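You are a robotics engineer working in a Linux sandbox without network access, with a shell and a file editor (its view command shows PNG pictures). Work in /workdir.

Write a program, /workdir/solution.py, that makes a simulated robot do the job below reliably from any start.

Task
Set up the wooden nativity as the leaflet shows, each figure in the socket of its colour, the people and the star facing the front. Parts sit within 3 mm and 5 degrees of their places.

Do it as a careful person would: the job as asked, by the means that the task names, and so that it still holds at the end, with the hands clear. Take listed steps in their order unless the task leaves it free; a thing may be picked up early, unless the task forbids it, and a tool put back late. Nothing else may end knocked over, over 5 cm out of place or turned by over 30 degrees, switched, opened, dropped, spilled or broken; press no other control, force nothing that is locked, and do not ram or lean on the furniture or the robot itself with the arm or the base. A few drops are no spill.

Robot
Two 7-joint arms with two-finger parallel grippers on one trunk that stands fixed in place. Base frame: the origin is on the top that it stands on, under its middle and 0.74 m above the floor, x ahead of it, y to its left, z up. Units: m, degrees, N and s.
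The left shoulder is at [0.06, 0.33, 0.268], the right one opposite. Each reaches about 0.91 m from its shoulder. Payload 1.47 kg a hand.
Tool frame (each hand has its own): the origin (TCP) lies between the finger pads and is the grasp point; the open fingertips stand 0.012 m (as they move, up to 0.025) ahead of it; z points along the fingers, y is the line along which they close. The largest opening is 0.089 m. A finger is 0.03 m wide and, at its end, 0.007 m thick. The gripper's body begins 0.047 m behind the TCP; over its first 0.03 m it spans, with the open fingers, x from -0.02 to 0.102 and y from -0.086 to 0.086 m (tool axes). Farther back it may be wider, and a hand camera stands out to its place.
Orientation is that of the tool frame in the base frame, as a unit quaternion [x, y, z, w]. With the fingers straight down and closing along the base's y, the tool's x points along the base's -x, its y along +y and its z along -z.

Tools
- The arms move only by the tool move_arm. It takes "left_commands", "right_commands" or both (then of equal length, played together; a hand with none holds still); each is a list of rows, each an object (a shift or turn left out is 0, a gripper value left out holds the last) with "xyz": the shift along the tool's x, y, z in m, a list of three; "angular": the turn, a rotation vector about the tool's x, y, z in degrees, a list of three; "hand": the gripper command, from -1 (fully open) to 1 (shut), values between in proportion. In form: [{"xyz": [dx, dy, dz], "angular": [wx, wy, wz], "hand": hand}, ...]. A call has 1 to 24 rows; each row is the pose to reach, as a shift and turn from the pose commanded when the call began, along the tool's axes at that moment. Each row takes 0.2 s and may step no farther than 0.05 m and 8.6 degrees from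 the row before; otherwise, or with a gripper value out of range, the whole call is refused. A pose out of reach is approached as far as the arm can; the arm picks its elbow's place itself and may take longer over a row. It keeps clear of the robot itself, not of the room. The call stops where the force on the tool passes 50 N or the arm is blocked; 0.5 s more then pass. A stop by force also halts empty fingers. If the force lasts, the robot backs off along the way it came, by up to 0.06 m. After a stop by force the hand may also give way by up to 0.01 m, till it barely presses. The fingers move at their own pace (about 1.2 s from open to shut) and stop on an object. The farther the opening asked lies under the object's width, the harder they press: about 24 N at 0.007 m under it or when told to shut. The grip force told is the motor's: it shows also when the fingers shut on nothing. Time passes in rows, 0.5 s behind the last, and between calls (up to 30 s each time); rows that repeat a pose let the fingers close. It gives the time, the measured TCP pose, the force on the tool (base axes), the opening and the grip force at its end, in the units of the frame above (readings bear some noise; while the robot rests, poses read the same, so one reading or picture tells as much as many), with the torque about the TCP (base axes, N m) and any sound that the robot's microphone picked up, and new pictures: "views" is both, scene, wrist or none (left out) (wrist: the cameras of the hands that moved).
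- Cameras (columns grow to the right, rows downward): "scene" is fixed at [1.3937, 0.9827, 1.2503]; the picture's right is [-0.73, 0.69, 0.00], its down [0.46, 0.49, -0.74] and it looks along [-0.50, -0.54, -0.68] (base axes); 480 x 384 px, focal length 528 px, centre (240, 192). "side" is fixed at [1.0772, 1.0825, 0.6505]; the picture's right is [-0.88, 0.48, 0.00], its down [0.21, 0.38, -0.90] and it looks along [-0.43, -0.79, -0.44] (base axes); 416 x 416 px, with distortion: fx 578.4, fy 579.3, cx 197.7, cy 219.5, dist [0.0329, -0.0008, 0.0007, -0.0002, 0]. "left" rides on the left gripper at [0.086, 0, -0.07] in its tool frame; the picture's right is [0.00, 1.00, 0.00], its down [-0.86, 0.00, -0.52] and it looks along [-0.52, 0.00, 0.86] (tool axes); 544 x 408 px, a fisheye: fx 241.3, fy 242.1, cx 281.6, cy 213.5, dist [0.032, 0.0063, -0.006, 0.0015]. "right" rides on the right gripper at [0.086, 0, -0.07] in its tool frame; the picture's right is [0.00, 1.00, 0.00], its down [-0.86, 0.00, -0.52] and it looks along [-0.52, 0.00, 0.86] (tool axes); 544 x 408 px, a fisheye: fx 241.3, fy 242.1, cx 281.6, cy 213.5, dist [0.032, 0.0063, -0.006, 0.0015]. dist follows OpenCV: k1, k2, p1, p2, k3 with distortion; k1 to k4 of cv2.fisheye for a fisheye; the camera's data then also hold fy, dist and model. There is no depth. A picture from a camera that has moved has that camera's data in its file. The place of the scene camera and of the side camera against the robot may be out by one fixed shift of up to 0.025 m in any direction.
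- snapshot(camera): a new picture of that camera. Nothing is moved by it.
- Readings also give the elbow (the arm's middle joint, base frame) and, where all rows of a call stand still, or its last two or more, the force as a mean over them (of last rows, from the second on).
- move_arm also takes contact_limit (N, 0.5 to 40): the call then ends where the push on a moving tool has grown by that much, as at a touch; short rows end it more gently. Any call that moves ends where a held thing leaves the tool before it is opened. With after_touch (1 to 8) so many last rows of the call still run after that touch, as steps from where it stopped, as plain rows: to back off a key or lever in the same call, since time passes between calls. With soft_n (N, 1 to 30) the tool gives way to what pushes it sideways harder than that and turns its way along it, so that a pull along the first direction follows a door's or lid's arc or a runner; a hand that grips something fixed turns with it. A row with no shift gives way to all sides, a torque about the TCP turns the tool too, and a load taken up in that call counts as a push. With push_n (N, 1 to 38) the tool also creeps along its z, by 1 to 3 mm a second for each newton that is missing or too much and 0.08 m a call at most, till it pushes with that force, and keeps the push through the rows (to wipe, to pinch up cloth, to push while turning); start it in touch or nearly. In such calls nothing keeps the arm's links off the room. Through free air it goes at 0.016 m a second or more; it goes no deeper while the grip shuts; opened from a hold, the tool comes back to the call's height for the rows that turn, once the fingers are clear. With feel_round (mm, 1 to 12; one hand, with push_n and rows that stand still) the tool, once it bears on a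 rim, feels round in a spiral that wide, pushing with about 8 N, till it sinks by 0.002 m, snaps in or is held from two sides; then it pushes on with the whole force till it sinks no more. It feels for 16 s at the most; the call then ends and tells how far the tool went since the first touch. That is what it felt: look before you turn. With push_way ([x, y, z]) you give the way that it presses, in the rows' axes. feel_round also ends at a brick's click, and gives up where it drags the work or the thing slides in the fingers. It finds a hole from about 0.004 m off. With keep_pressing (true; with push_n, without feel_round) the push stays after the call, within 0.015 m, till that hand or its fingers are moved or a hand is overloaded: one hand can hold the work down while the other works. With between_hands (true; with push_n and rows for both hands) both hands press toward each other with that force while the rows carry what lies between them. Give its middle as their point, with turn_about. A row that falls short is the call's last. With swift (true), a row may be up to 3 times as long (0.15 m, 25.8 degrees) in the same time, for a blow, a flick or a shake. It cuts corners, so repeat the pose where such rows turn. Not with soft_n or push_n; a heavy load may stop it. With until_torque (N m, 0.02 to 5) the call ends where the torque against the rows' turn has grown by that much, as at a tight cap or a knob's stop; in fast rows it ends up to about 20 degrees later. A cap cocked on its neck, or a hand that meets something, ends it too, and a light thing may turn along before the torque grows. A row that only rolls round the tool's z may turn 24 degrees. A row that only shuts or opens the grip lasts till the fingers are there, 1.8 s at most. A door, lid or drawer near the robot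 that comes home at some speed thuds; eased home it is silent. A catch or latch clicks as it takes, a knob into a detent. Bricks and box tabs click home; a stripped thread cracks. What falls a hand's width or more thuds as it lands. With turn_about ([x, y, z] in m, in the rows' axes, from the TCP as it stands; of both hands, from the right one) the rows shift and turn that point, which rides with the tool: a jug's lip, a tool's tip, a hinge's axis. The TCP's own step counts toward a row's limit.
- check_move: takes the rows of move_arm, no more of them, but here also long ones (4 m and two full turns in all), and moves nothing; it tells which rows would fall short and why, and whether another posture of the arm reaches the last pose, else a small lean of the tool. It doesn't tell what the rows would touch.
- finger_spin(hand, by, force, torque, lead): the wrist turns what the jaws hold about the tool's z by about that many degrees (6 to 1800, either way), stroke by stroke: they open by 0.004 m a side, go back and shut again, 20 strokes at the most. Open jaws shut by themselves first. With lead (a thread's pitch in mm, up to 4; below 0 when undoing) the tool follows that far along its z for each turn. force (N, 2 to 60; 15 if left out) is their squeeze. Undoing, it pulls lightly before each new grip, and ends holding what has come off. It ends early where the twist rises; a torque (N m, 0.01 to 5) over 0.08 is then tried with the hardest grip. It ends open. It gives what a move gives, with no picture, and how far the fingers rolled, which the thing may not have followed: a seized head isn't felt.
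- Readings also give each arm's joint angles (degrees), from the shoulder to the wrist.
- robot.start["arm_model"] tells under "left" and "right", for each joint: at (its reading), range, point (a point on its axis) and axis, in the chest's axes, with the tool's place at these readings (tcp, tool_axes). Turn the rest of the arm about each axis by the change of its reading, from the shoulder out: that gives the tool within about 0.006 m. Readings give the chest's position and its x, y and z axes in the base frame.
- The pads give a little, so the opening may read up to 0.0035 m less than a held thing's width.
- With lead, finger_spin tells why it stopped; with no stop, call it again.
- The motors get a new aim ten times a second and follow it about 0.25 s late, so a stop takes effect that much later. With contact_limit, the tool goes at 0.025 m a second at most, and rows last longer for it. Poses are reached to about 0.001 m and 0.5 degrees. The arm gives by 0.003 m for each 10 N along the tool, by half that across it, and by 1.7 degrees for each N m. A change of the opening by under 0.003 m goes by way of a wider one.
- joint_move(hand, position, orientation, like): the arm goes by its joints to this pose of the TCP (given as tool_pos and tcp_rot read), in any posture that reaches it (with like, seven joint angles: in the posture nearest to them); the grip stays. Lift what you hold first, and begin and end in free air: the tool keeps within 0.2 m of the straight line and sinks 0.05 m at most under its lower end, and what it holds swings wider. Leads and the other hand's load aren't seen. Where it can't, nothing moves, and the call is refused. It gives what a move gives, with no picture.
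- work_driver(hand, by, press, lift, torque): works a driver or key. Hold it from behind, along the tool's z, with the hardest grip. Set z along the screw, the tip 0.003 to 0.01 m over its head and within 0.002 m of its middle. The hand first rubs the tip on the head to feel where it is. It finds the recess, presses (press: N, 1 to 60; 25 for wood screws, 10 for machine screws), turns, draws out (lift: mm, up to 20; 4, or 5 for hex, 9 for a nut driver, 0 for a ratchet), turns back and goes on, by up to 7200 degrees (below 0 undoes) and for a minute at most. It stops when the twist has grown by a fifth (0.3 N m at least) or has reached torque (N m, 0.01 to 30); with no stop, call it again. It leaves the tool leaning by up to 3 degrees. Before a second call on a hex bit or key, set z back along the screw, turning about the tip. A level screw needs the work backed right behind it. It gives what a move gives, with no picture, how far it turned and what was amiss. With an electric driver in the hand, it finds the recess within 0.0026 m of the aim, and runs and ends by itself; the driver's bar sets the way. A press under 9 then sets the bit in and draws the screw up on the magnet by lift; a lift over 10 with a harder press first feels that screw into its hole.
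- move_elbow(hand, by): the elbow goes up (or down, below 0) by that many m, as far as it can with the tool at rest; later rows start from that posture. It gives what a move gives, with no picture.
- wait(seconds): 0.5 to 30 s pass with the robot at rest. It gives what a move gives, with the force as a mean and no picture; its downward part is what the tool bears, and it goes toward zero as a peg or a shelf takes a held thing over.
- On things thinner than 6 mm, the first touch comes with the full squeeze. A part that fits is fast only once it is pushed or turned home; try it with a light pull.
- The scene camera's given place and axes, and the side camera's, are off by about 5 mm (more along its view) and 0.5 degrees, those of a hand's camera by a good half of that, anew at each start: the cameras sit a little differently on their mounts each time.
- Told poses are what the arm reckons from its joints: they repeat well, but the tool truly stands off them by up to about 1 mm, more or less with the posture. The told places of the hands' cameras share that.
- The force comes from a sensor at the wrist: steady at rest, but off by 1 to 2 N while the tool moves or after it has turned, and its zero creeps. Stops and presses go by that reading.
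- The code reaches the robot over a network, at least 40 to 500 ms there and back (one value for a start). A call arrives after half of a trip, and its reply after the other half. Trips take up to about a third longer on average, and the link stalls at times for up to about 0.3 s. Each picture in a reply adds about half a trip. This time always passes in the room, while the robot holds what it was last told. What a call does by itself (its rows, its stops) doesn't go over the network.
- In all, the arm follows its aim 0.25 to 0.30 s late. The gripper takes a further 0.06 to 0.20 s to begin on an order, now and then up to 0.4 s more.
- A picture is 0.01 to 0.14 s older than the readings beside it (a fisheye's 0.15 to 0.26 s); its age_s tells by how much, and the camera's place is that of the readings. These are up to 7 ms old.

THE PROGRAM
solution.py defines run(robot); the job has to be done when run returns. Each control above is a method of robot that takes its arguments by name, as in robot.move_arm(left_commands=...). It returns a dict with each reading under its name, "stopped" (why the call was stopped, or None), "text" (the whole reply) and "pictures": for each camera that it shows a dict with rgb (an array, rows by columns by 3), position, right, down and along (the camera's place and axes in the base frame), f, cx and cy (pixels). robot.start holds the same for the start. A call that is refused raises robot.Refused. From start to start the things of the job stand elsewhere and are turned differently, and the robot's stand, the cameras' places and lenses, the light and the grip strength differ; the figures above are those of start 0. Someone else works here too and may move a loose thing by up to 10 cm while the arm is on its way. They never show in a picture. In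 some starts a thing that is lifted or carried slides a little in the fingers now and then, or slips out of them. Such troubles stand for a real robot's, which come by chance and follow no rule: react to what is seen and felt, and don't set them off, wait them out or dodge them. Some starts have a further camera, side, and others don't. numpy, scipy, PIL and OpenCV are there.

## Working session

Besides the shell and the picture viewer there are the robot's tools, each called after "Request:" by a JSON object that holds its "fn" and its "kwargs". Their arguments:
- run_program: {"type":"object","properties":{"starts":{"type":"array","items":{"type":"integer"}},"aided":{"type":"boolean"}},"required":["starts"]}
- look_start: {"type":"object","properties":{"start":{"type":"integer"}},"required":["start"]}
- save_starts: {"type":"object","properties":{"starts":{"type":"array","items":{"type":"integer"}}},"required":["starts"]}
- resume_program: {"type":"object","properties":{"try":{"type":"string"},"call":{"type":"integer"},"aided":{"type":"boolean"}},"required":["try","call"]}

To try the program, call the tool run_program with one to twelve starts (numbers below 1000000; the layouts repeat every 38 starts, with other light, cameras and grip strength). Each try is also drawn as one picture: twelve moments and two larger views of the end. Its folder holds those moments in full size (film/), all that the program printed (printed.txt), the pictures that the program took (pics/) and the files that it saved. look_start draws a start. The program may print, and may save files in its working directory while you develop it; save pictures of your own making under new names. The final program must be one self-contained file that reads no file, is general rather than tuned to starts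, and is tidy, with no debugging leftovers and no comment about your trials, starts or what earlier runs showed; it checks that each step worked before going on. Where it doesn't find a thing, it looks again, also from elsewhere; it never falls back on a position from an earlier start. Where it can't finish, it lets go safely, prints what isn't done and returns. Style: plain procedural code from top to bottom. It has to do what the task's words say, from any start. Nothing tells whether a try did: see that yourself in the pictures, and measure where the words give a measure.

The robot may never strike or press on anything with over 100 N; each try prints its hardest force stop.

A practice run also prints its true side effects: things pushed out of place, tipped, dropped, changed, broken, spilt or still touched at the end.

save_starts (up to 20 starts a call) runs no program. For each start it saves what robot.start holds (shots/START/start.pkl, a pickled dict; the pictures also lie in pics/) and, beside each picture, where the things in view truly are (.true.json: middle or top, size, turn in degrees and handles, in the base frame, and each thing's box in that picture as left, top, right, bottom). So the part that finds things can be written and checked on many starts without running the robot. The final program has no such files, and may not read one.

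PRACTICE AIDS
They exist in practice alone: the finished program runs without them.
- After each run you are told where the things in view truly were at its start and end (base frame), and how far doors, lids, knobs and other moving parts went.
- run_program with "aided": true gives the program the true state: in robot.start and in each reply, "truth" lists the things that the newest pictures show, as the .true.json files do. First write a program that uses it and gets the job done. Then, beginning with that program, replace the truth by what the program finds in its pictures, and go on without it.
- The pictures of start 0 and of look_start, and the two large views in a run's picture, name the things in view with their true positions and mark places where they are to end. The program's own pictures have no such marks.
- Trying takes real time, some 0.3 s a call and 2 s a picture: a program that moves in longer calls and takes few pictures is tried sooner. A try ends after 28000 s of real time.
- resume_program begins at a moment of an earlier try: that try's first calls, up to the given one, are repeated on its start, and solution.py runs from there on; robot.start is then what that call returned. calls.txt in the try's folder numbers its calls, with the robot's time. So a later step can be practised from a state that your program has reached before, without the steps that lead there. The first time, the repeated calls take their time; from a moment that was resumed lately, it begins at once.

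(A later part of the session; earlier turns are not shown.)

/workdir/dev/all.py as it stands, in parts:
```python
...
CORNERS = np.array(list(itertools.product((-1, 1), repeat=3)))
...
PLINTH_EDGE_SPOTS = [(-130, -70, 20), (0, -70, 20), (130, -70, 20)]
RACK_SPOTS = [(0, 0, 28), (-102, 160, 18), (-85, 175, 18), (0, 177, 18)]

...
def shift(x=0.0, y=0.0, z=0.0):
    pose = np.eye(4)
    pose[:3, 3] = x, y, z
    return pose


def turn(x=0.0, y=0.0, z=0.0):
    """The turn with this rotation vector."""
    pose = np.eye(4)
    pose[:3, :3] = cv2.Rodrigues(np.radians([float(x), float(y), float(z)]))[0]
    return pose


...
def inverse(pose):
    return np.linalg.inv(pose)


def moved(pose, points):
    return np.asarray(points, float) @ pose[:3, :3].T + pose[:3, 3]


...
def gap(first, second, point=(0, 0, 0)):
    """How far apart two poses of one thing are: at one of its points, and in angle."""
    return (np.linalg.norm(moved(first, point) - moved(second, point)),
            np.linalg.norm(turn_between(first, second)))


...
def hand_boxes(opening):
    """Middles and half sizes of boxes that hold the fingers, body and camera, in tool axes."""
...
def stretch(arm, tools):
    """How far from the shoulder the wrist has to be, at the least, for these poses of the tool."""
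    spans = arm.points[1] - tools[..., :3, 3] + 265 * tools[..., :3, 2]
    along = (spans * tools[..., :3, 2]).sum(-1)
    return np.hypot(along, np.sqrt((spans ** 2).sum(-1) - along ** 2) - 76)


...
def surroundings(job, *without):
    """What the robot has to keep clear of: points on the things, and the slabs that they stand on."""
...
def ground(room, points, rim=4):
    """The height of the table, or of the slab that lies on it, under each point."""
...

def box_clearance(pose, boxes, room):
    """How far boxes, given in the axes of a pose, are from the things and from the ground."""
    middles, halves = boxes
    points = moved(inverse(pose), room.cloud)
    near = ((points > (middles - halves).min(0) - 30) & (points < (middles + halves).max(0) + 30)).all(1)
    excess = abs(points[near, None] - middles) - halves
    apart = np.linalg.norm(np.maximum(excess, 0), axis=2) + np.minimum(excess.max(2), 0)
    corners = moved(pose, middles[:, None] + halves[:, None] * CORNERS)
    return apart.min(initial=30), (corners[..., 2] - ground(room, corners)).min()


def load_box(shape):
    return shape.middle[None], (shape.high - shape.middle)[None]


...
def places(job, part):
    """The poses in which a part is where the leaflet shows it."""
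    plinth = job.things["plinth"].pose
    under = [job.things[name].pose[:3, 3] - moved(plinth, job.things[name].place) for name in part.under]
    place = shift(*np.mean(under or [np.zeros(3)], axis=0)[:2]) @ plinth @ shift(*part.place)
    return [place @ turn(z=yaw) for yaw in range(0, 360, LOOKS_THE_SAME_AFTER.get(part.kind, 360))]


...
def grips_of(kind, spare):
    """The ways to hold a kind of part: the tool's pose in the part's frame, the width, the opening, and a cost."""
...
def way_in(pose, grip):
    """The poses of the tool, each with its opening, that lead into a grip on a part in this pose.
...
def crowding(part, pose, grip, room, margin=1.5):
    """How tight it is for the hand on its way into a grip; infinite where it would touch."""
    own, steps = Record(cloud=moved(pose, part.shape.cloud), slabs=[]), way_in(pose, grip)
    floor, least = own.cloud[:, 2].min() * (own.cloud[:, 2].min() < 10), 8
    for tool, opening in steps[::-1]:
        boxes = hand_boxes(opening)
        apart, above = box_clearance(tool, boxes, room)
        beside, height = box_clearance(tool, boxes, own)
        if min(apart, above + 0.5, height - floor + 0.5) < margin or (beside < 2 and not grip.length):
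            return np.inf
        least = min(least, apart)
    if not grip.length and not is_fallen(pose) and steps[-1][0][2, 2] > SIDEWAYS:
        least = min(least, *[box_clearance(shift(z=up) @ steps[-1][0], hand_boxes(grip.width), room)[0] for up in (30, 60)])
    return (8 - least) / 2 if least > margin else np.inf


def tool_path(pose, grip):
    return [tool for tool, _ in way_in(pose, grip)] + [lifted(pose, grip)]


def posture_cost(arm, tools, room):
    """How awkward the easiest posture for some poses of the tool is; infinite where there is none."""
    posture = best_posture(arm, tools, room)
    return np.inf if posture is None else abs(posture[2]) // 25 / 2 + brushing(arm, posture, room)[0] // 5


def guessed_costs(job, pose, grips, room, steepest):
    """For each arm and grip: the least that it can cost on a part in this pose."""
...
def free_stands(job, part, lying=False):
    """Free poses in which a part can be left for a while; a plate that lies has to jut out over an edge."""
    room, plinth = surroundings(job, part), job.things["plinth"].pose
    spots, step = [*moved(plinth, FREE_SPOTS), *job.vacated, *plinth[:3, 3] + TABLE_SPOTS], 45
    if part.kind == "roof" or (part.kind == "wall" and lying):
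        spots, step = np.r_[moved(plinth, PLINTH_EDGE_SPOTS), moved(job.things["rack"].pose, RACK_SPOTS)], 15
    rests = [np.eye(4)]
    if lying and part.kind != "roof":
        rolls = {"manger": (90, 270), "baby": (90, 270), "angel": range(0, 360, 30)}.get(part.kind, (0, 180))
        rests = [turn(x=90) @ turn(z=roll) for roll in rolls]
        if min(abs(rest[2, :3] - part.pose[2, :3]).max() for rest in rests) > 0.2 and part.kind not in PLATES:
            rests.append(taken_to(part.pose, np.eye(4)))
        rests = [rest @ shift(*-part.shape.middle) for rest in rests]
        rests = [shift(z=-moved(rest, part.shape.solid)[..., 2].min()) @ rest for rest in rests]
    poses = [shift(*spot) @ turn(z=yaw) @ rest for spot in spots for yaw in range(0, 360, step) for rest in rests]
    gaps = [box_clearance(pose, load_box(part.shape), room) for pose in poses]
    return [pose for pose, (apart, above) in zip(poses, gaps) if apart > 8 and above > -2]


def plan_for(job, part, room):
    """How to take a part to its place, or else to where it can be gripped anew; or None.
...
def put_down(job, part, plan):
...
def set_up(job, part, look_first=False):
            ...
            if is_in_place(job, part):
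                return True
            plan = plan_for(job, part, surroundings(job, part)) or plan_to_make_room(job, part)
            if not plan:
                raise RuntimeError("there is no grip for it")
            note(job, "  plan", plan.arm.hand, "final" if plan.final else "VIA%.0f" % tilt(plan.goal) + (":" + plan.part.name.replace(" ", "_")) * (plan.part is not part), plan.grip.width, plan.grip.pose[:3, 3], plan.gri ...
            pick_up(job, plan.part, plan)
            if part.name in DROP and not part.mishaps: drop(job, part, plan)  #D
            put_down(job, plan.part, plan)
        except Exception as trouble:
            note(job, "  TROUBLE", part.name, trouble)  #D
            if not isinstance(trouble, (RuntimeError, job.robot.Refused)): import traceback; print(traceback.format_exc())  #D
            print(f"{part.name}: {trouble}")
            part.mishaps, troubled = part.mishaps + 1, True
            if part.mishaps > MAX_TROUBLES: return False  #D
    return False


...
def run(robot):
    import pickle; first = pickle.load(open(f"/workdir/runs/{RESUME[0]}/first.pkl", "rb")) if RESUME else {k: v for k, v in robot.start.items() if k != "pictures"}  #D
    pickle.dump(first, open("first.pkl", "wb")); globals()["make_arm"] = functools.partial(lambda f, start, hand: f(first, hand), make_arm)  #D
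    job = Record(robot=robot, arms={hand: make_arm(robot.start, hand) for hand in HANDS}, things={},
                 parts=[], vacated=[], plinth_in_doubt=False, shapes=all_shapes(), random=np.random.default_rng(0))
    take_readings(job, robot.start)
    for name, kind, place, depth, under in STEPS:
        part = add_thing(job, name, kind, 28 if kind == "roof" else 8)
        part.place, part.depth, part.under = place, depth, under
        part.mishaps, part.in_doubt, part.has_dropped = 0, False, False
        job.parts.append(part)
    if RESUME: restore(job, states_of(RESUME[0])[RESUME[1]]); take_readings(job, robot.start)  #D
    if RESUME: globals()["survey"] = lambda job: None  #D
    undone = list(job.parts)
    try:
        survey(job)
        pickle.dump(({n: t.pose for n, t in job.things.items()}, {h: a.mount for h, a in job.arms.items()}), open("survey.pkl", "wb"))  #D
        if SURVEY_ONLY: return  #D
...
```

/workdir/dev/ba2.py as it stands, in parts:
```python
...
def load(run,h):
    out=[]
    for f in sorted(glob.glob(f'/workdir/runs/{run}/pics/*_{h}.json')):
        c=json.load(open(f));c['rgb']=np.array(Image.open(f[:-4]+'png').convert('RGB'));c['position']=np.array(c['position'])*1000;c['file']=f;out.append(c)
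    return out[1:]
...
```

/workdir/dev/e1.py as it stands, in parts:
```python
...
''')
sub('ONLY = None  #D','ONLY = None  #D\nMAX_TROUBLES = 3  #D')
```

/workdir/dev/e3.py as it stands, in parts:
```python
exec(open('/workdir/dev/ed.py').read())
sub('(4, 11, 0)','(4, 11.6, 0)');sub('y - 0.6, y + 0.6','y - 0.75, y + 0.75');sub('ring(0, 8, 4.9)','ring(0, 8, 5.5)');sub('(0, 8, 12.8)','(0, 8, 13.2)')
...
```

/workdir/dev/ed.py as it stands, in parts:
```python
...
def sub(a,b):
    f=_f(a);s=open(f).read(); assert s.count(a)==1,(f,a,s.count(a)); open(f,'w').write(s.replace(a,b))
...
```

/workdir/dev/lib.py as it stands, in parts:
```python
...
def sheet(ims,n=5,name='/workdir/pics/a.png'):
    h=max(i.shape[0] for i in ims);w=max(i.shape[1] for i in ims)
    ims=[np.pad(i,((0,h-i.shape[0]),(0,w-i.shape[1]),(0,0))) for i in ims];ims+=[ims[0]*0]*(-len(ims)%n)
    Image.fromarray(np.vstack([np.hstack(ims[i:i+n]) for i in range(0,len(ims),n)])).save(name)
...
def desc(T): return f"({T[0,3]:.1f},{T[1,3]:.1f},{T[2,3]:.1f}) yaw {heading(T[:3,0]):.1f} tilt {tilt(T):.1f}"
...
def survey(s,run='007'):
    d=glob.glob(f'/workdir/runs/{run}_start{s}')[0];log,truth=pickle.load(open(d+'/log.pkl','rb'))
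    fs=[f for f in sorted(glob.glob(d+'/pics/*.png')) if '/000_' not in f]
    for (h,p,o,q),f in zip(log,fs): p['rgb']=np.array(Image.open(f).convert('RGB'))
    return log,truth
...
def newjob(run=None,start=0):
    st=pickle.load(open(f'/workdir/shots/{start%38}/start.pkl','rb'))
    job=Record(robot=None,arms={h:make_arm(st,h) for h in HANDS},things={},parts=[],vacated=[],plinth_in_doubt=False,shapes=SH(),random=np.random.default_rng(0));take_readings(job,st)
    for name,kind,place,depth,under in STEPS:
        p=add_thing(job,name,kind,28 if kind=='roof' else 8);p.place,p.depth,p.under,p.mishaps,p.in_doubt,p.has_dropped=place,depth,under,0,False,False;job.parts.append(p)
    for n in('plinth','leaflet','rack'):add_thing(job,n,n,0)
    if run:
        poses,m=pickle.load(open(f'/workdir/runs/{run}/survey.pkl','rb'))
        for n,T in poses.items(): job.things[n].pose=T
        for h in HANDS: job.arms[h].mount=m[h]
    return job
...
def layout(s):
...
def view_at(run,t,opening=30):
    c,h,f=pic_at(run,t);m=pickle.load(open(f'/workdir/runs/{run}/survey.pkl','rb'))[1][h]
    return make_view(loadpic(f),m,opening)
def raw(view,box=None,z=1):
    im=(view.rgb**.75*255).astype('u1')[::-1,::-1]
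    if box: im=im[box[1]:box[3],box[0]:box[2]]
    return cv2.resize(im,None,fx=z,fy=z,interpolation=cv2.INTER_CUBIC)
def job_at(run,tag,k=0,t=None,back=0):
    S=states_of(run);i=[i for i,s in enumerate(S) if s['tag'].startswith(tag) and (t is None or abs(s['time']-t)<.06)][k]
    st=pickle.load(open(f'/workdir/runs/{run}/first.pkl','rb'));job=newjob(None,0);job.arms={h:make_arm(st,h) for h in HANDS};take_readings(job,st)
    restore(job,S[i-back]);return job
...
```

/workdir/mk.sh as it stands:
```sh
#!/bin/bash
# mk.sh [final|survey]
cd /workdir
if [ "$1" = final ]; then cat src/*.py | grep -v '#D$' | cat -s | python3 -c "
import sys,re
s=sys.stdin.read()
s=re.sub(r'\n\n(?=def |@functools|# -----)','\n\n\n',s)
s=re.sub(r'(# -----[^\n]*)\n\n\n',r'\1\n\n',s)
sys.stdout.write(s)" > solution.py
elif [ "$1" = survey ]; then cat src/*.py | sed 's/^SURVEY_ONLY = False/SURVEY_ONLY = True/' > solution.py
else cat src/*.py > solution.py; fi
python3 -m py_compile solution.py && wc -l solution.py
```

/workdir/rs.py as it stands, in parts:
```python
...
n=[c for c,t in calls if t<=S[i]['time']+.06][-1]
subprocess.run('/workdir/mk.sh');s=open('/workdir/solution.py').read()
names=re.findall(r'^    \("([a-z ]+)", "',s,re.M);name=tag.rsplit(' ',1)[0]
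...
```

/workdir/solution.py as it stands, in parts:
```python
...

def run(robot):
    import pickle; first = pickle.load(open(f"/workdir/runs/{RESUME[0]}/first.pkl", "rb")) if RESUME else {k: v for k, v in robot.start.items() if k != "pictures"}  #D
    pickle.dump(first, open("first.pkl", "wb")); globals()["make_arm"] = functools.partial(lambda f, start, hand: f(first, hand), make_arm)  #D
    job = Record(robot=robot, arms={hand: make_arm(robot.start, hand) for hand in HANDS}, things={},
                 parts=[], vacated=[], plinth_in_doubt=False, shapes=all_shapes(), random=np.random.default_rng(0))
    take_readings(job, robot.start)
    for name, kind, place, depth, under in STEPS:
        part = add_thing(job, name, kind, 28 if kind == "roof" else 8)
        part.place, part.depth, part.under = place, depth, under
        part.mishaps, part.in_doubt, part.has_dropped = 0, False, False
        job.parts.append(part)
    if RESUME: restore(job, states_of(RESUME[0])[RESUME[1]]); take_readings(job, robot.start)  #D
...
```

```bash
cd /workdir && cat > dev/rf.py <<'E'
exec(open('/workdir/dev/lib.py').read())
job=job_at('032_start191','plan',t=775.5);part=job.things['roof'];room=surroundings(job,part)
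print(desc(part.pose),desc(job.things['leaflet'].pose),desc(job.things['plinth'].pose))
goal=places(job,part)[0];print(desc(goal))
G=grips_of('roof',False);print(len(G))
c0=guessed_costs(job,part.pose,G,room,.1).reshape(2,-1);c1=guessed_costs(job,goal,G,room,.1).reshape(2,-1)
for i,g in enumerate(G):
  for a,arm in enumerate(job.arms.values()):
    if np.isfinite(c1[a,i]):
        cr=crowding(part,goal,g,room)
        if cr==np.inf: continue
        pc=posture_cost(arm,tool_path(goal,g),room)
        if pc==np.inf and not np.isfinite(c0[a,i]): continue
        s=f"{arm.hand} {g.pose[:3,3]} {g.pose[:3,2]} x{g.pose[:3,0]} goal {c1[a,i]:.1f} {cr:.1f} {pc:.1f}"
        if np.isfinite(c0[a,i]): s+=f" | here {c0[a,i]:.1f} {crowding(part,part.pose,g,room):.1f} {posture_cost(arm,tool_path(part.pose,g),room):.1f}"
        print(s)
E
timeout 300 python3 dev/rf.py > /tmp/rf.txt; head -3 /tmp/rf.txt; wc -l /tmp/rf.txt; grep -v "inf |" /tmp/rf.txt | awk 'NR%3==0' | head -70
```

```text
(616.8,-254.4,28.0) yaw 89.4 tilt 0.0 (301.9,0.1,0.0) yaw 79.5 tilt 0.0 (535.5,42.5,-0.3) yaw -178.0 tilt 0.0
(536.9,1.4,105.7) yaw -178.0 tilt 0.0
792
85 /tmp/rf.txt
792
left [ 37.21 -61.55   3.  ] [0.5  0.87 0.  ] x[-0.87  0.5   0.  ] goal 11.1 0.0 0.0
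left [ 28.9  -61.95   3.  ] [0.5  0.87 0.  ] x[ 0.87 -0.5   0.  ] goal 12.3 0.0 0.0
left [ 12.77 -61.88   3.  ] [0.5  0.87 0.  ] x[-0.87  0.5   0.  ] goal 10.7 0.0 0.0
left [  4.71 -61.84   3.  ] [0.5  0.87 0.  ] x[ 0.87 -0.5   0.  ] goal 11.9 0.0 0.0
left [-11.41 -61.77   3.  ] [0.5  0.87 0.  ] x[-0.87  0.5   0.  ] goal 10.3 0.0 0.5
left [-19.48 -61.74   3.  ] [0.5  0.87 0.  ] x[ 0.87 -0.5   0.  ] goal 11.5 0.0 0.5
left [-35.6  -61.66   3.  ] [0.5  0.87 0.  ] x[-0.87  0.5   0.  ] goal 9.9 0.0 0.5
left [-43.66 -61.63   3.  ] [0.5  0.87 0.  ] x[ 0.87 -0.5   0.  ] goal 11.3 0.0 0.5
left [-59.79 -61.56   3.  ] [0.5  0.87 0.  ] x[-0.87  0.5   0.  ] goal 10.8 3.0 1.0
left [ 13.14 -59.13   3.  ] [0.26 0.97 0.  ] x[ 0.97 -0.26  0.  ] goal 11.1 0.0 0.0
left [ -1.32 -59.     3.  ] [0.26 0.97 0.  ] x[-0.97  0.26  0.  ] goal 9.6 0.0 0.0
left [ -8.61 -59.19   3.  ] [0.26 0.97 0.  ] x[ 0.97 -0.26  0.  ] goal 10.7 0.0 0.0
left [-23.07 -59.07   3.  ] [0.26 0.97 0.  ] x[-0.97  0.26  0.  ] goal 9.5 0.0 0.0
left [-30.3  -59.01   3.  ] [0.26 0.97 0.  ] x[ 0.97 -0.26  0.  ] goal 10.9 0.0 0.0
left [-44.83 -59.13   3.  ] [0.26 0.97 0.  ] x[-0.97  0.26  0.  ] goal 9.9 0.0 0.0
left [-52.06 -59.07   3.  ] [0.26 0.97 0.  ] x[ 0.97 -0.26  0.  ] goal 11.3 2.3 0.0
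left [101.67 -54.89   3.  ] [-0.26  0.97  0.  ] x[-0.97 -0.26  0.  ] goal 11.6 2.9 0.0
left [ 59.79 -61.56   3.  ] [-0.5   0.87  0.  ] x[0.87 0.5  0.  ] goal 11.0 2.9 0.5
left [ 43.66 -61.63   3.  ] [-0.5   0.87  0.  ] x[-0.87 -0.5   0.  ] goal 10.0 0.0 0.0
left [ 35.6  -61.66   3.  ] [-0.5   0.87  0.  ] x[0.87 0.5  0.  ] goal 10.6 0.0 0.0
left [ 19.48 -61.74   3.  ] [-0.5   0.87  0.  ] x[-0.87 -0.5   0.  ] goal 10.2 0.0 0.0
right [101.67  54.89   3.  ] [-0.26 -0.97  0.  ] x[-0.97  0.26  0.  ] goal 11.6 2.8 0.0 | here 12.2 inf 0.0
right [98.   55.68  3.  ] [-0. -1.  0.] x[ 1. -0.  0.] goal 13.0 2.1 0.0 | here 11.6 inf 0.0
```

```bash
cd /workdir && grep "^right" /tmp/rf.txt; grep "^left" /tmp/rf.txt | grep here | head; cat >> dev/rf.py <<'E'
print('-----')
arm=job.arms['right']
for i,g in enumerate(G):
    if abs(g.pose[0,3]+98)<15 and g.pose[1,3]>40:
        tp=tool_path(goal,g)
        print(g.pose[:3,3],g.pose[:3,2],g.pose[:3,0],c1[1,i],[np.round(box_clearance(t,hand_boxes(o),room),1) for t,o in way_in(goal,g)][::3],posture_cost(arm,tp,room),stretch(arm,tp[0]).round(),'| here',c0[1,i],crowding(part,part.pose,g,room),posture_cost(arm,tool_path(part.pose,g),room))
E
timeout 300 python3 dev/rf.py | sed -n '/-----/,$p'
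```

```text
right [104.71  52.37   3.  ] [-0.87 -0.5   0.  ] x[ 0.5  -0.87  0.  ] goal 11.7 2.6 inf | here 9.8 inf inf
right [104.71  52.37   3.  ] [-0.87 -0.5   0.  ] x[-0.5   0.87  0.  ] goal 11.9 2.6 inf | here 11.0 inf inf
right [108.21  46.31   3.  ] [-0.87 -0.5   0.  ] x[ 0.5  -0.87  0.  ] goal 11.7 2.6 inf | here 9.7 inf inf
right [108.21  46.31   3.  ] [-0.87 -0.5   0.  ] x[-0.5   0.87  0.  ] goal 11.8 2.6 inf | here 11.0 inf inf
right [111.71  40.25   3.  ] [-0.87 -0.5   0.  ] x[ 0.5  -0.87  0.  ] goal 11.9 2.3 inf | here 10.0 inf inf
right [111.71  40.25   3.  ] [-0.87 -0.5   0.  ] x[-0.5   0.87  0.  ] goal 12.1 2.3 inf | here 11.3 inf inf
right [101.67  54.89   3.  ] [-0.26 -0.97  0.  ] x[ 0.97 -0.26  0.  ] goal 12.6 2.8 0.0 | here 11.4 inf 0.0
right [101.67  54.89   3.  ] [-0.26 -0.97  0.  ] x[-0.97  0.26  0.  ] goal 11.6 2.8 0.0 | here 12.2 inf 0.0
right [-98.    55.68   3.  ] [-0. -1.  0.] x[ 1. -0.  0.] goal 13.1 2.9 0.0 | here 11.6 inf 0.0
right [-98.    55.68   3.  ] [-0. -1.  0.] x[-1.  0.  0.] goal 11.9 2.9 0.0 | here 11.5 inf 0.0
right [98.   55.68  3.  ] [-0. -1.  0.] x[ 1. -0.  0.] goal 13.0 2.1 0.0 | here 11.6 inf 0.0
right [98.   55.68  3.  ] [-0. -1.  0.] x[-1.  0.  0.] goal 11.9 2.1 0.0 | here 12.3 inf 0.0
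left [104.71  52.37   3.  ] [-0.87 -0.5   0.  ] x[ 0.5  -0.87  0.  ] goal 11.6 2.6 inf | here 10.5 inf inf
left [104.71  52.37   3.  ] [-0.87 -0.5   0.  ] x[-0.5   0.87  0.  ] goal 10.3 2.6 inf | here 11.1 inf inf
left [108.21  46.31   3.  ] [-0.87 -0.5   0.  ] x[ 0.5  -0.87  0.  ] goal 11.5 2.6 inf | here 10.4 inf inf
left [108.21  46.31   3.  ] [-0.87 -0.5   0.  ] x[-0.5   0.87  0.  ] goal 10.2 2.6 inf | here 11.0 inf inf
left [111.71  40.25   3.  ] [-0.87 -0.5   0.  ] x[ 0.5  -0.87  0.  ] goal 11.7 2.3 inf | here 10.7 inf inf
left [111.71  40.25   3.  ] [-0.87 -0.5   0.  ] x[-0.5   0.87  0.  ] goal 10.4 2.3 inf | here 11.3 inf inf
-----
[-106.68   42.      3.  ] [1. 0. 0.] [0. 1. 0.] inf [array([18.9, 50.7]), array([-7.8, 31. ])] inf 931.0 | here 11.114907304328845 0.0 0.0
[-106.68   42.      3.  ] [1. 0. 0.] [-0. -1.  0.] inf [array([18.9, 50.7]), array([-7.8, 31. ])] inf 931.0 | here 9.816119886456212 0.0 0.0
[-85.58  59.24   3.  ] [-0.26 -0.97  0.  ] [ 0.97 -0.26  0.  ] 12.687157915974897 [array([29.7, 29.8]), array([-2.6, 29.8])] 0.0 447.0 | here 10.994854551810027 inf 0.0
[-85.58  59.24   3.  ] [-0.26 -0.97  0.  ] [-0.97  0.26  0.  ] 11.609654729892553 [array([29.7, 29.8]), array([-2.6, 29.8])] 0.0 447.0 | here 11.495986060287027 inf 0.0
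[-98.    55.68   3.  ] [-0. -1.  0.] [ 1. -0.  0.] 13.104990891132068 [array([30. , 29.7]), array([ 2.2, 29.7])] 0.0 534.0 | here 11.580658266363086 inf 0.0
[-98.    55.68   3.  ] [-0. -1.  0.] [-1.  0.  0.] 11.890083775778573 [array([30. , 29.7]), array([ 2.2, 29.7])] 0.0 534.0 | here 11.514119257665802 inf 0.0
[-91.    55.68   3.  ] [-0. -1.  0.] [ 1. -0.  0.] 12.495902742422397 [array([30. , 29.7]), array([-3.2, 29.7])] 0.0 527.0 | here 10.942519234865497 inf 0.0
[-91.    55.68   3.  ] [-0. -1.  0.] [-1.  0.  0.] 11.28280238184157 [array([30. , 29.7]), array([-3.2, 29.7])] 0.0 527.0 | here 10.903926884779569 inf 0.0
[-84.    55.68   3.  ] [-0. -1.  0.] [ 1. -0.  0.] 11.88675915643334 [array([30. , 29.7]), array([-3.2, 29.7])] 0.0 520.0 | here 10.304368887592068 inf 0.0
[-84.    55.68   3.  ] [-0. -1.  0.] [-1.  0.  0.] 10.675520987904568 [array([30. , 29.7]), array([-3.2, 29.7])] 0.0 520.0 | here 10.293745827669175 inf 0.0
[-101.67   54.89    3.  ] [ 0.26 -0.97  0.  ] [0.97 0.26 0.  ] 13.051907180757201 [array([24.3, 42.7]), array([ 0.7, 29.8])] inf 617.0 | here 11.586836743882122 0.0 0.0
[-101.67   54.89    3.  ] [ 0.26 -0.97  0.  ] [-0.97 -0.26  0.  ] 11.763519910374612 [array([24.3, 42.7]), array([ 0.7, 29.8])] inf 617.0 | here 10.991334776445258 0.0 0.0
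[-94.91  56.7    3.  ] [ 0.26 -0.97  0.  ] [0.97 0.26 0.  ] 12.417534132266615 [array([24.3, 42.7]), array([-2.8, 29.8])] inf 610.0 | here 11.06709047188959 inf 0.0
[-94.91  56.7    3.  ] [ 0.26 -0.97  0.  ] [-0.97 -0.26  0.  ] 11.129401720643886 [array([24.3, 42.7]), array([-2.8, 29.8])] inf 610.0 | here 10.497180403539797 inf 0.0
[-88.15  58.51   3.  ] [ 0.26 -0.97  0.  ] [0.97 0.26 0.  ] 12.001317190656723 [array([24.3, 29.8]), array([-3.1, 29.8])] inf 604.0 | here 10.626356695640508 inf 0.0
[-88.15  58.51   3.  ] [ 0.26 -0.97  0.  ] [-0.97 -0.26  0.  ] 10.713448068369264 [array([24.3, 29.8]), array([-3.1, 29.8])] inf 604.0 | here 10.082346868224219 inf 0.0
[-103.66   53.55    3.  ] [ 0.5  -0.87  0.  ] [0.87 0.5  0.  ] inf [array([24.7, 48.8]), array([-1.8, 48.8])] inf 696.0 | here 11.349527194200512 0.0 0.0
[-103.66   53.55    3.  ] [ 0.5  -0.87  0.  ] [-0.87 -0.5   0.  ] inf [array([24.7, 48.8]), array([-1.8, 48.8])] inf 696.0 | here 10.511596566977182 0.0 0.0
[-97.6   57.05   3.  ] [ 0.5  -0.87  0.  ] [0.87 0.5  0.  ] inf [array([22.4, 48.8]), array([-2. , 48.8])] inf 691.0 | here 10.980114197442226 0.0 0.0
[-97.6   57.05   3.  ] [ 0.5  -0.87  0.  ] [-0.87 -0.5   0.  ] inf [array([22.4, 48.8]), array([-2. , 48.8])] inf 691.0 | here 10.152183427400935 0.0 0.0
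[-91.54  60.55   3.  ] [ 0.5  -0.87  0.  ] [0.87 0.5  0.  ] inf [array([21.3, 42.7]), array([-2. , 48.8])] inf 685.0 | here 10.906310041970368 inf 0.0
[-91.54  60.55   3.  ] [ 0.5  -0.87  0.  ] [-0.87 -0.5   0.  ] inf [array([21.3, 42.7]), array([-2. , 48.8])] inf 685.0 | here 10.088603621158018 inf 0.0
[-84.22  61.88   3.  ] [ 0.5  -0.87  0.  ] [0.87 0.5  0.  ] inf [array([22.8, 42.7]), array([-3.1, 48.8])] inf 678.0 | here 10.897831574079774 inf 0.0
[-84.22  61.88   3.  ] [ 0.5  -0.87  0.  ] [-0.87 -0.5   0.  ] inf [array([22.8, 42.7]), array([-3.1, 48.8])] inf 678.0 | here 10.092789146343126 inf 0.0
[-108.19   48.79    3.  ] [ 0.71 -0.71  0.  ] [0.71 0.71 0.  ] inf [array([29.3, 50.7]), array([ 0.5, 50.7])] inf 773.0 | here 11.171537206737822 0.0 0.0
[-108.19   48.79    3.  ] [ 0.71 -0.71  0.  ] [-0.71 -0.71  0.  ] inf [array([29.3, 50.7]), array([ 0.5, 50.7])] inf 773.0 | here 10.128047093947535 0.0 0.0
[-103.24   53.74    3.  ] [ 0.71 -0.71  0.  ] [0.71 0.71 0.  ] inf [array([30. , 50.7]), array([ 0.5, 49.8])] inf 768.0 | here 10.904442281694745 0.0 0.0
[-103.24   53.74    3.  ] [ 0.71 -0.71  0.  ] [-0.71 -0.71  0.  ] inf [array([30. , 50.7]), array([ 0.5, 49.8])] inf 768.0 | here 9.867210159176835 0.0 0.0
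[-98.29  58.69   3.  ] [ 0.71 -0.71  0.  ] [0.71 0.71 0.  ] inf [array([30. , 50.7]), array([ 0.5, 49.8])] inf 763.0 | here 10.932985020587992 0.0 0.0
[-98.29  58.69   3.  ] [ 0.71 -0.71  0.  ] [-0.71 -0.71  0.  ] inf [array([30. , 50.7]), array([ 0.5, 49.8])] inf 763.0 | here 9.902206557739468 0.0 0.0
[-111.71   40.25    3.  ] [ 0.87 -0.5   0.  ] [0.5  0.87 0.  ] inf [array([24.3, 50.7]), array([ 1.9, 31. ])] inf 841.0 | here 10.794320966252226 0.0 0.0
[-111.71   40.25    3.  ] [ 0.87 -0.5   0.  ] [-0.5  -0.87  0.  ] inf [array([24.3, 50.7]), array([ 1.9, 31. ])] inf 841.0 | here 9.600406481826882 0.0 0.0
[-108.21   46.31    3.  ] [ 0.87 -0.5   0.  ] [0.5  0.87 0.  ] inf [array([25. , 50.7]), array([ 1.8, 31. ])] inf 837.0 | here 10.525973817527685 0.0 0.0
[-108.21   46.31    3.  ] [ 0.87 -0.5   0.  ] [-0.5  -0.87  0.  ] inf [array([25. , 50.7]), array([ 1.8, 31. ])] inf 837.0 | here 9.33483118496984 0.0 0.0
[-104.71   52.37    3.  ] [ 0.87 -0.5   0.  ] [0.5  0.87 0.  ] inf [array([27.4, 50.7]), array([ 1.8, 37. ])] inf 834.0 | here 10.57002316944039 0.0 0.0
[-104.71   52.37    3.  ] [ 0.87 -0.5   0.  ] [-0.5  -0.87  0.  ] inf [array([27.4, 50.7]), array([ 1.8, 37. ])] inf 834.0 | here 9.381755888112801 0.0 0.0
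[-107.84   43.39    3.  ] [ 0.97 -0.26  0.  ] [0.26 0.97 0.  ] inf [array([21.2, 50.7]), array([ 2., 31.])] inf 891.0 | here 10.50364018630074 0.0 0.0
[-107.84   43.39    3.  ] [ 0.97 -0.26  0.  ] [-0.26 -0.97  0.  ] inf [array([21.2, 50.7]), array([ 2., 31.])] inf 891.0 | here 9.225643388250996 0.0 0.0
[-106.03   50.15    3.  ] [ 0.97 -0.26  0.  ] [0.26 0.97 0.  ] inf [array([21.9, 50.7]), array([ 2., 31.])] inf 888.0 | here 10.984161479996153 0.0 0.0
[-106.03   50.15    3.  ] [ 0.97 -0.26  0.  ] [-0.26 -0.97  0.  ] inf [array([21.9, 50.7]), array([ 2., 31.])] inf 888.0 | here 9.706770171066214 0.0 0.0
```

```bash
cd /workdir && cat > dev/rf2.py <<'E'
exec(open('/workdir/dev/lib.py').read())
job=job_at('032_start191','plan',t=775.5);part=job.things['roof'];room=surroundings(job,part)
G=grips_of('roof',False);goal=places(job,part)[0]
g=next(g for g in G if abs(g.pose[:3,3]-(-98,55.68,3)).max()<.1 and g.pose[0,0]<0)
print(desc(job.things['rack'].pose))
for t,o in way_in(part.pose,g):
    b=hand_boxes(o);C=moved(t,b[0][:,None]+b[1][:,None]*CORNERS);h=C[...,2]-ground(room,C);k=np.unravel_index(h.argmin(),h.shape)
    print(np.round(box_clearance(t,b,room),1),k,moved(inverse(job.things['rack'].pose),C[k]))
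p=plan_for(job,part,room);print(desc(p.goal));print([ (t[:3,3],t[:3,2]) for t,o in p.steps][6::7])
E
timeout 300 python3 dev/rf2.py; grep -n "rack" src/20_shapes.py; sed -n '/^def is_fallen/,/^$/p' src/*.py
```

```text
(618.2,-254.8,0.0) yaw 90.1 tilt 0.0
[30. 45.] (np.int64(4), np.int64(3)) [-87.95 145.58  63.03]
[30. 15.] (np.int64(4), np.int64(3)) [-87.95 145.58  33.03]
[30.   3.3] (np.int64(4), np.int64(3)) [-88.13 129.4   21.27]
[30.  -5.5] (np.int64(4), np.int64(3)) [-88.27 117.26  12.46]
[30.   9.4] (np.int64(4), np.int64(3)) [-88.32 113.14  17.42]
[30.  12.2] (np.int64(4), np.int64(3)) [-88.38 107.2   20.18]
[30.  13.3] (np.int64(4), np.int64(2)) [-88.19 123.97  31.29]
(618.2,-254.8,28.0) yaw 90.0 tilt 0.0
[(array([ 615.75, -357.5 ,   69.19]), array([ 0.01,  0.99, -0.17])), (array([ 557.29, -352.81,   52.2 ]), array([ 0.81, -0.  , -0.59])), (array([ 618.16, -366.68,   52.2 ]), array([ 0.  ,  0.81, -0.59]))]
291:def rack():
292:    """The tray of the stable's parts, with its rack and with the block under the roof."""
293:    return make_shape([block(x0, x1, y0, y1, 0, top, "tray") for x0, x1, y0, y1, top in SLABS["rack"]])
305:        "plinth": plinth(), "leaflet": leaflet(), "rack": rack(),
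def is_fallen(pose):
    return tilt(pose) > 6
```

```bash
cd /workdir && cat > /tmp/v.py <<'E'
exec(open('/workdir/dev/lib.py').read())
sheet([raw(view_at('032_start191',t),z=1.4) for t in (775,816,838,857)],2)
E
python3 /tmp/v.py
```

```text
(no output)
```

View /workdir/pics/a.png

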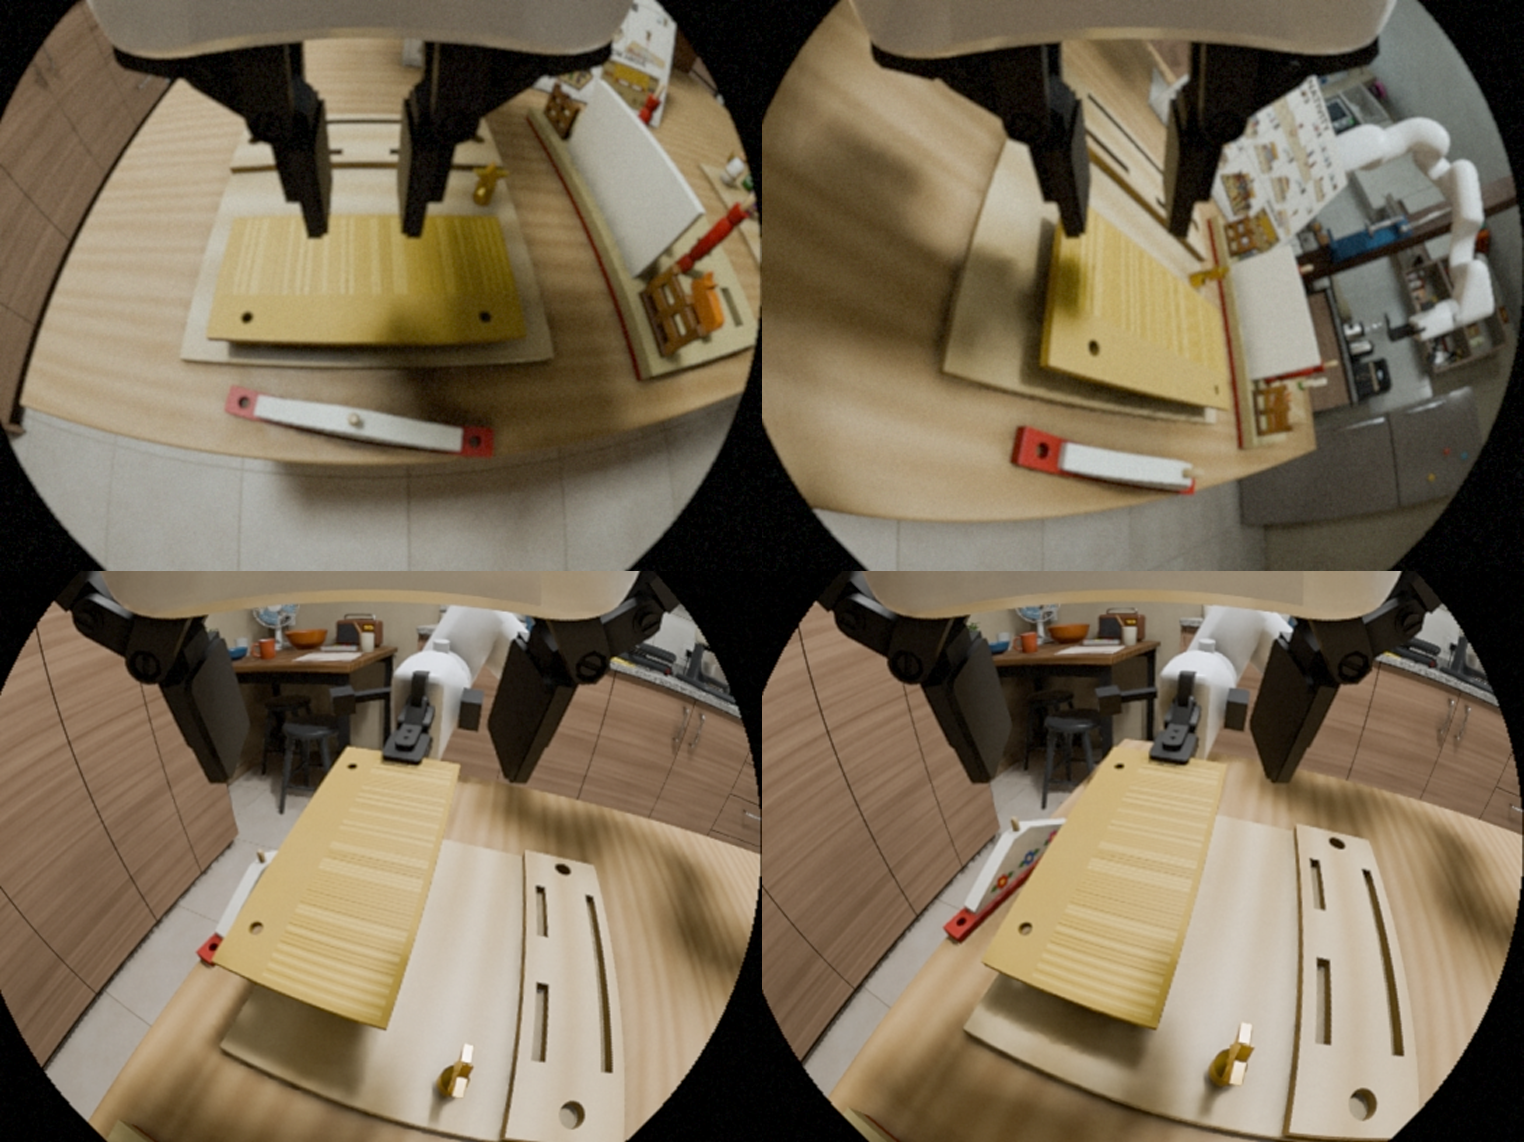

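```bash
cd /workdir && cat dev/ed.py && cat > /tmp/e.py <<'E'
exec(open('/workdir/dev/ed.py').read())
sub('''def box_clearance(pose, boxes, room):''','''def box_clearance(pose, boxes, room, rim=4):''')
sub('''(corners[..., 2] - ground(room, corners)).min()''','''(corners[..., 2] - ground(room, corners, rim)).min()''')
sub('''        apart, above = box_clearance(tool, boxes, room)
        beside''','''        apart, above = box_clearance(tool, boxes, room, rim=margin)
        beside''')
sub('RACK_SPOTS = [(0, 0, 28),','RACK_SPOTS = [(0, 0, 28), (0, -10, 28),')
sub('''    gaps = [box_clearance(pose, load_box(part.shape), room) for pose in poses]''','''    for tried in part.stands_tried + [part.pose]:
        poses = [pose for pose in poses if abs(pose - tried)[:3, 3].max() > 8 or gap(pose, tried)[1] > 10]
    gaps = [box_clearance(pose, load_box(part.shape), room) for pose in poses]''')
sub('''"""Free poses in which a part can be left for a while; a plate that lies has to jut out over an edge."""''','''"""Free, untried poses in which a part can be left for a while; a lying plate has to jut out over an edge."""''')
sub('''        part.mishaps, part.in_doubt, part.has_dropped = 0, False, False''','''        part.mishaps, part.in_doubt, part.has_dropped, part.stands_tried = 0, False, False, []''')
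sub('''            put_down(job, plan.part, plan)
''','''            put_down(job, plan.part, plan)
            plan.part.stands_tried.append(plan.goal)
''')
E
python3 /tmp/e.py; sed -i 's/p.has_dropped=place,depth,under,0,False,False/p.has_dropped,p.stands_tried=place,depth,under,0,False,False,[]/' dev/lib.py
cat > dev/rf3.py <<'E'
exec(open('/workdir/dev/lib.py').read())
runs={}
for d in sorted(glob.glob('/workdir/runs/0[123]*_start*/survey.pkl')):
    r=d.split('/')[3]
    try:
        p=pickle.load(open(d,'rb'))[0]
        if p['leaflet'] is not None and int(r[:3])>=15: runs[int(r.split('start')[1])%38]=p
    except Exception as e: pass
rng=np.random.default_rng(1)
for s in eval(sys.argv[1]):
    L=layout(s)
    if not L: print(s,'no truth');continue
    job,roof,yaw=L;line=f"{s} yaw {yaw:.0f}"+('' if s in runs else ' (leaflet guessed)')
    if s in runs: job.things['leaflet'].pose=runs[s]['leaflet']
    roof.pose=roof.pose@shift(rng.normal()*.7,1.5)@turn(z=rng.normal()*.6)
    for k in range(4):
        t=time.time();p=plan_for(job,roof,surroundings(job,roof))
        if not p: line+=' NONE';break
        line+=f" | {p.arm.hand} {'final' if p.final else 'VIA'+desc(p.goal)[:-9]} {p.grip.pose[:2,3].round()} {job.info[1]:.0f} {time.time()-t:.0f}s"
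        if p.final: break
        roof.stands_tried.append(p.goal);roof.pose=p.goal@shift(*p.grip.pose[:3,2]*6)@shift(*rng.normal(size=2))@turn(z=rng.normal())
    print(line,flush=True)
E
(timeout 400 python3 dev/rf3.py "range(0,38,2)" > /tmp/a.txt 2>&1 & timeout 400 python3 dev/rf3.py "range(1,38,2)" > /tmp/b.txt 2>&1; wait); cat /tmp/a.txt /tmp/b.txt | sort -n
```

```text
import re,glob
def _f(pat):
    fs=[f for f in glob.glob('/workdir/src/*.py') if pat in open(f).read()]; assert len(fs)==1,(pat,fs); return fs[0]
def sub(a,b):
    f=_f(a);s=open(f).read(); assert s.count(a)==1,(f,a,s.count(a)); open(f,'w').write(s.replace(a,b))
def subdef(name,new):
    f=_f('\ndef '+name+'(');s=open(f).read(); m=re.search(r'^def '+name+r'\(.*?(?=^def |^@|^# ---|^[A-Z_]+ = |\Z)',s,re.S|re.M); assert m,name
    open(f,'w').write(s[:m.start()]+(new.strip('\n')+'\n\n\n' if new else '')+s[m.end():])
0 yaw 90 | right final [-107.    0.] 18 0s
1 yaw -178 | right final [-98.  56.] 25 3s
2 yaw 90 | right final [-107.    0.] 18 0s
3 yaw 90 | right final [-107.    0.] 21 1s
4 yaw 90 | right final [-107.    0.] 21 1s
5 yaw 90 | right final [-108.   43.] 21 1s
6 yaw 90 | right final [-110.  -14.] 23 3s
7 yaw 90 | right final [-108.   43.] 23 2s
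8 yaw -168 | right final [-98.  56.] 25 2s
9 yaw 90 | right final [-107.    0.] 21 1s
10 yaw 180 | right final [-98.  56.] 25 3s
11 yaw 90 | right final [-108.   43.] 21 1s
12 yaw 92 | right final [-107.    0.] 20 1s
13 yaw 90 | right final [-107.    0.] 18 0s
14 yaw 90 | right final [-107.    0.] 19 1s
15 yaw -176 | right final [-98.  56.] 25 4s
16 yaw 6 | right VIA(568.0,-415.0,28.0) yaw -30.0 [21. 62.] 51 33s | right final [-36. -62.] 21 1s
17 yaw 92 | right final [-110.  -14.] 21 1s
18 yaw 92 | right final [-107.    0.] 18 0s
19 yaw 89 | right final [-107.    0.] 19 1s
20 yaw -6 (leaflet guessed) | right VIA(470.7,-361.5,18.0) yaw 30.0 [-107.    0.] 39 5s | right final [-16. -59.] 18 0s
21 yaw 90 | right final [-107.    0.] 19 0s
22 yaw 90 | right final [-108.   43.] 25 5s
23 yaw 90 | right final [-108.   43.] 21 1s
24 yaw 90 | right final [-107.    0.] 18 0s
25 yaw 91 | right final [-110.  -14.] 21 1s
26 yaw -3 | right VIA(408.0,-407.0,18.0) yaw 30.0 [-107.    0.] 39 2s | right final [-16. -59.] 18 0s
27 yaw 90 | right final [-107.    0.] 18 0s
28 yaw 90 | right final [-108.   43.] 21 1s
29 yaw -176 | right final [-98.  56.] 25 3s
30 yaw 1 | right VIA(444.5,-439.9,18.0) yaw 30.0 [-110.   30.] 42 4s | right final [-36. -62.] 19 1s
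31 yaw -1 | right VIA(455.1,-401.1,18.0) yaw -60.0 [-110.    1.] 43 4s | right final [ 23. -59.] 19 0s
32 yaw 87 | right final [-107.    0.] 23 5s
33 yaw 90 | right final [-107.    0.] 18 0s
34 yaw 90 | right final [-110.  -14.] 25 4s
35 yaw 90 | right final [-110.  -14.] 23 3s
36 yaw 90 | right final [-110.  -14.] 21 1s
37 yaw 90 | right final [-108.   43.] 21 2s
```

```bash
cd /workdir && cat dc.sh && cat > /tmp/e.py <<'E'
exec(open('/workdir/dev/ed.py').read())
sub('room, rim=margin)','room, rim=margin + 1)')
E
python3 /tmp/e.py; python3 - <<'E'
import pickle
for s in (1,15,29,16,30,26):
    st=pickle.load(open(f'/workdir/shots/{s}/start.pkl','rb'));print(s,st['left_tool_pos'],st['right_tool_pos'])
E
```

```text
#!/bin/bash
# dc.sh 'python expr of names' : drop-campaign build
cd /workdir; ./mk.sh; sed -i "s/^DROP = ()/DROP = $1/; s/^MAX_TROUBLES = 4/MAX_TROUBLES = ${2:-4}/" solution.py
1 [0.3931, 0.2441, 0.2739] [0.4824, -0.095, 0.3145]
15 [0.368, 0.1357, 0.3122] [0.4331, -0.1632, 0.2658]
29 [0.3895, 0.2499, 0.293] [0.3821, -0.0852, 0.3379]
16 [0.3812, 0.0894, 0.3188] [0.3746, -0.2715, 0.3211]
30 [0.4225, 0.1883, 0.2519] [0.4056, -0.2237, 0.2604]
26 [0.4362, 0.1544, 0.2735] [0.3544, -0.1668, 0.3285]
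```

```bash
cd /workdir && ./mk.sh && python3 - <<'E'
s=open('/workdir/solution.py').read()
s=s.replace('MAX_TROUBLES = 4','MAX_TROUBLES = 3')
s=s.replace('def run(robot):\n','''def run(robot):
    D={(.4824,-.095):("gable","star","angel"),(.4331,-.1632):("ox","gable","red king"),(.3821,-.0852):("star","llama","green king"),(.3746,-.2715):("gable","purple king","donkey"),(.4056,-.2237):("star","mother","angel"),(.3544,-.1668):("baby","left fence","left post")}
    globals()["DROP"]=D[min(D,key=lambda k:np.linalg.norm(np.subtract(k,robot.start["right_tool_pos"][:2])))]
''')
open('/workdir/solution.py','w').write(s)
E
cp -r src dev/src_033
```

```text
2224 solution.py
```

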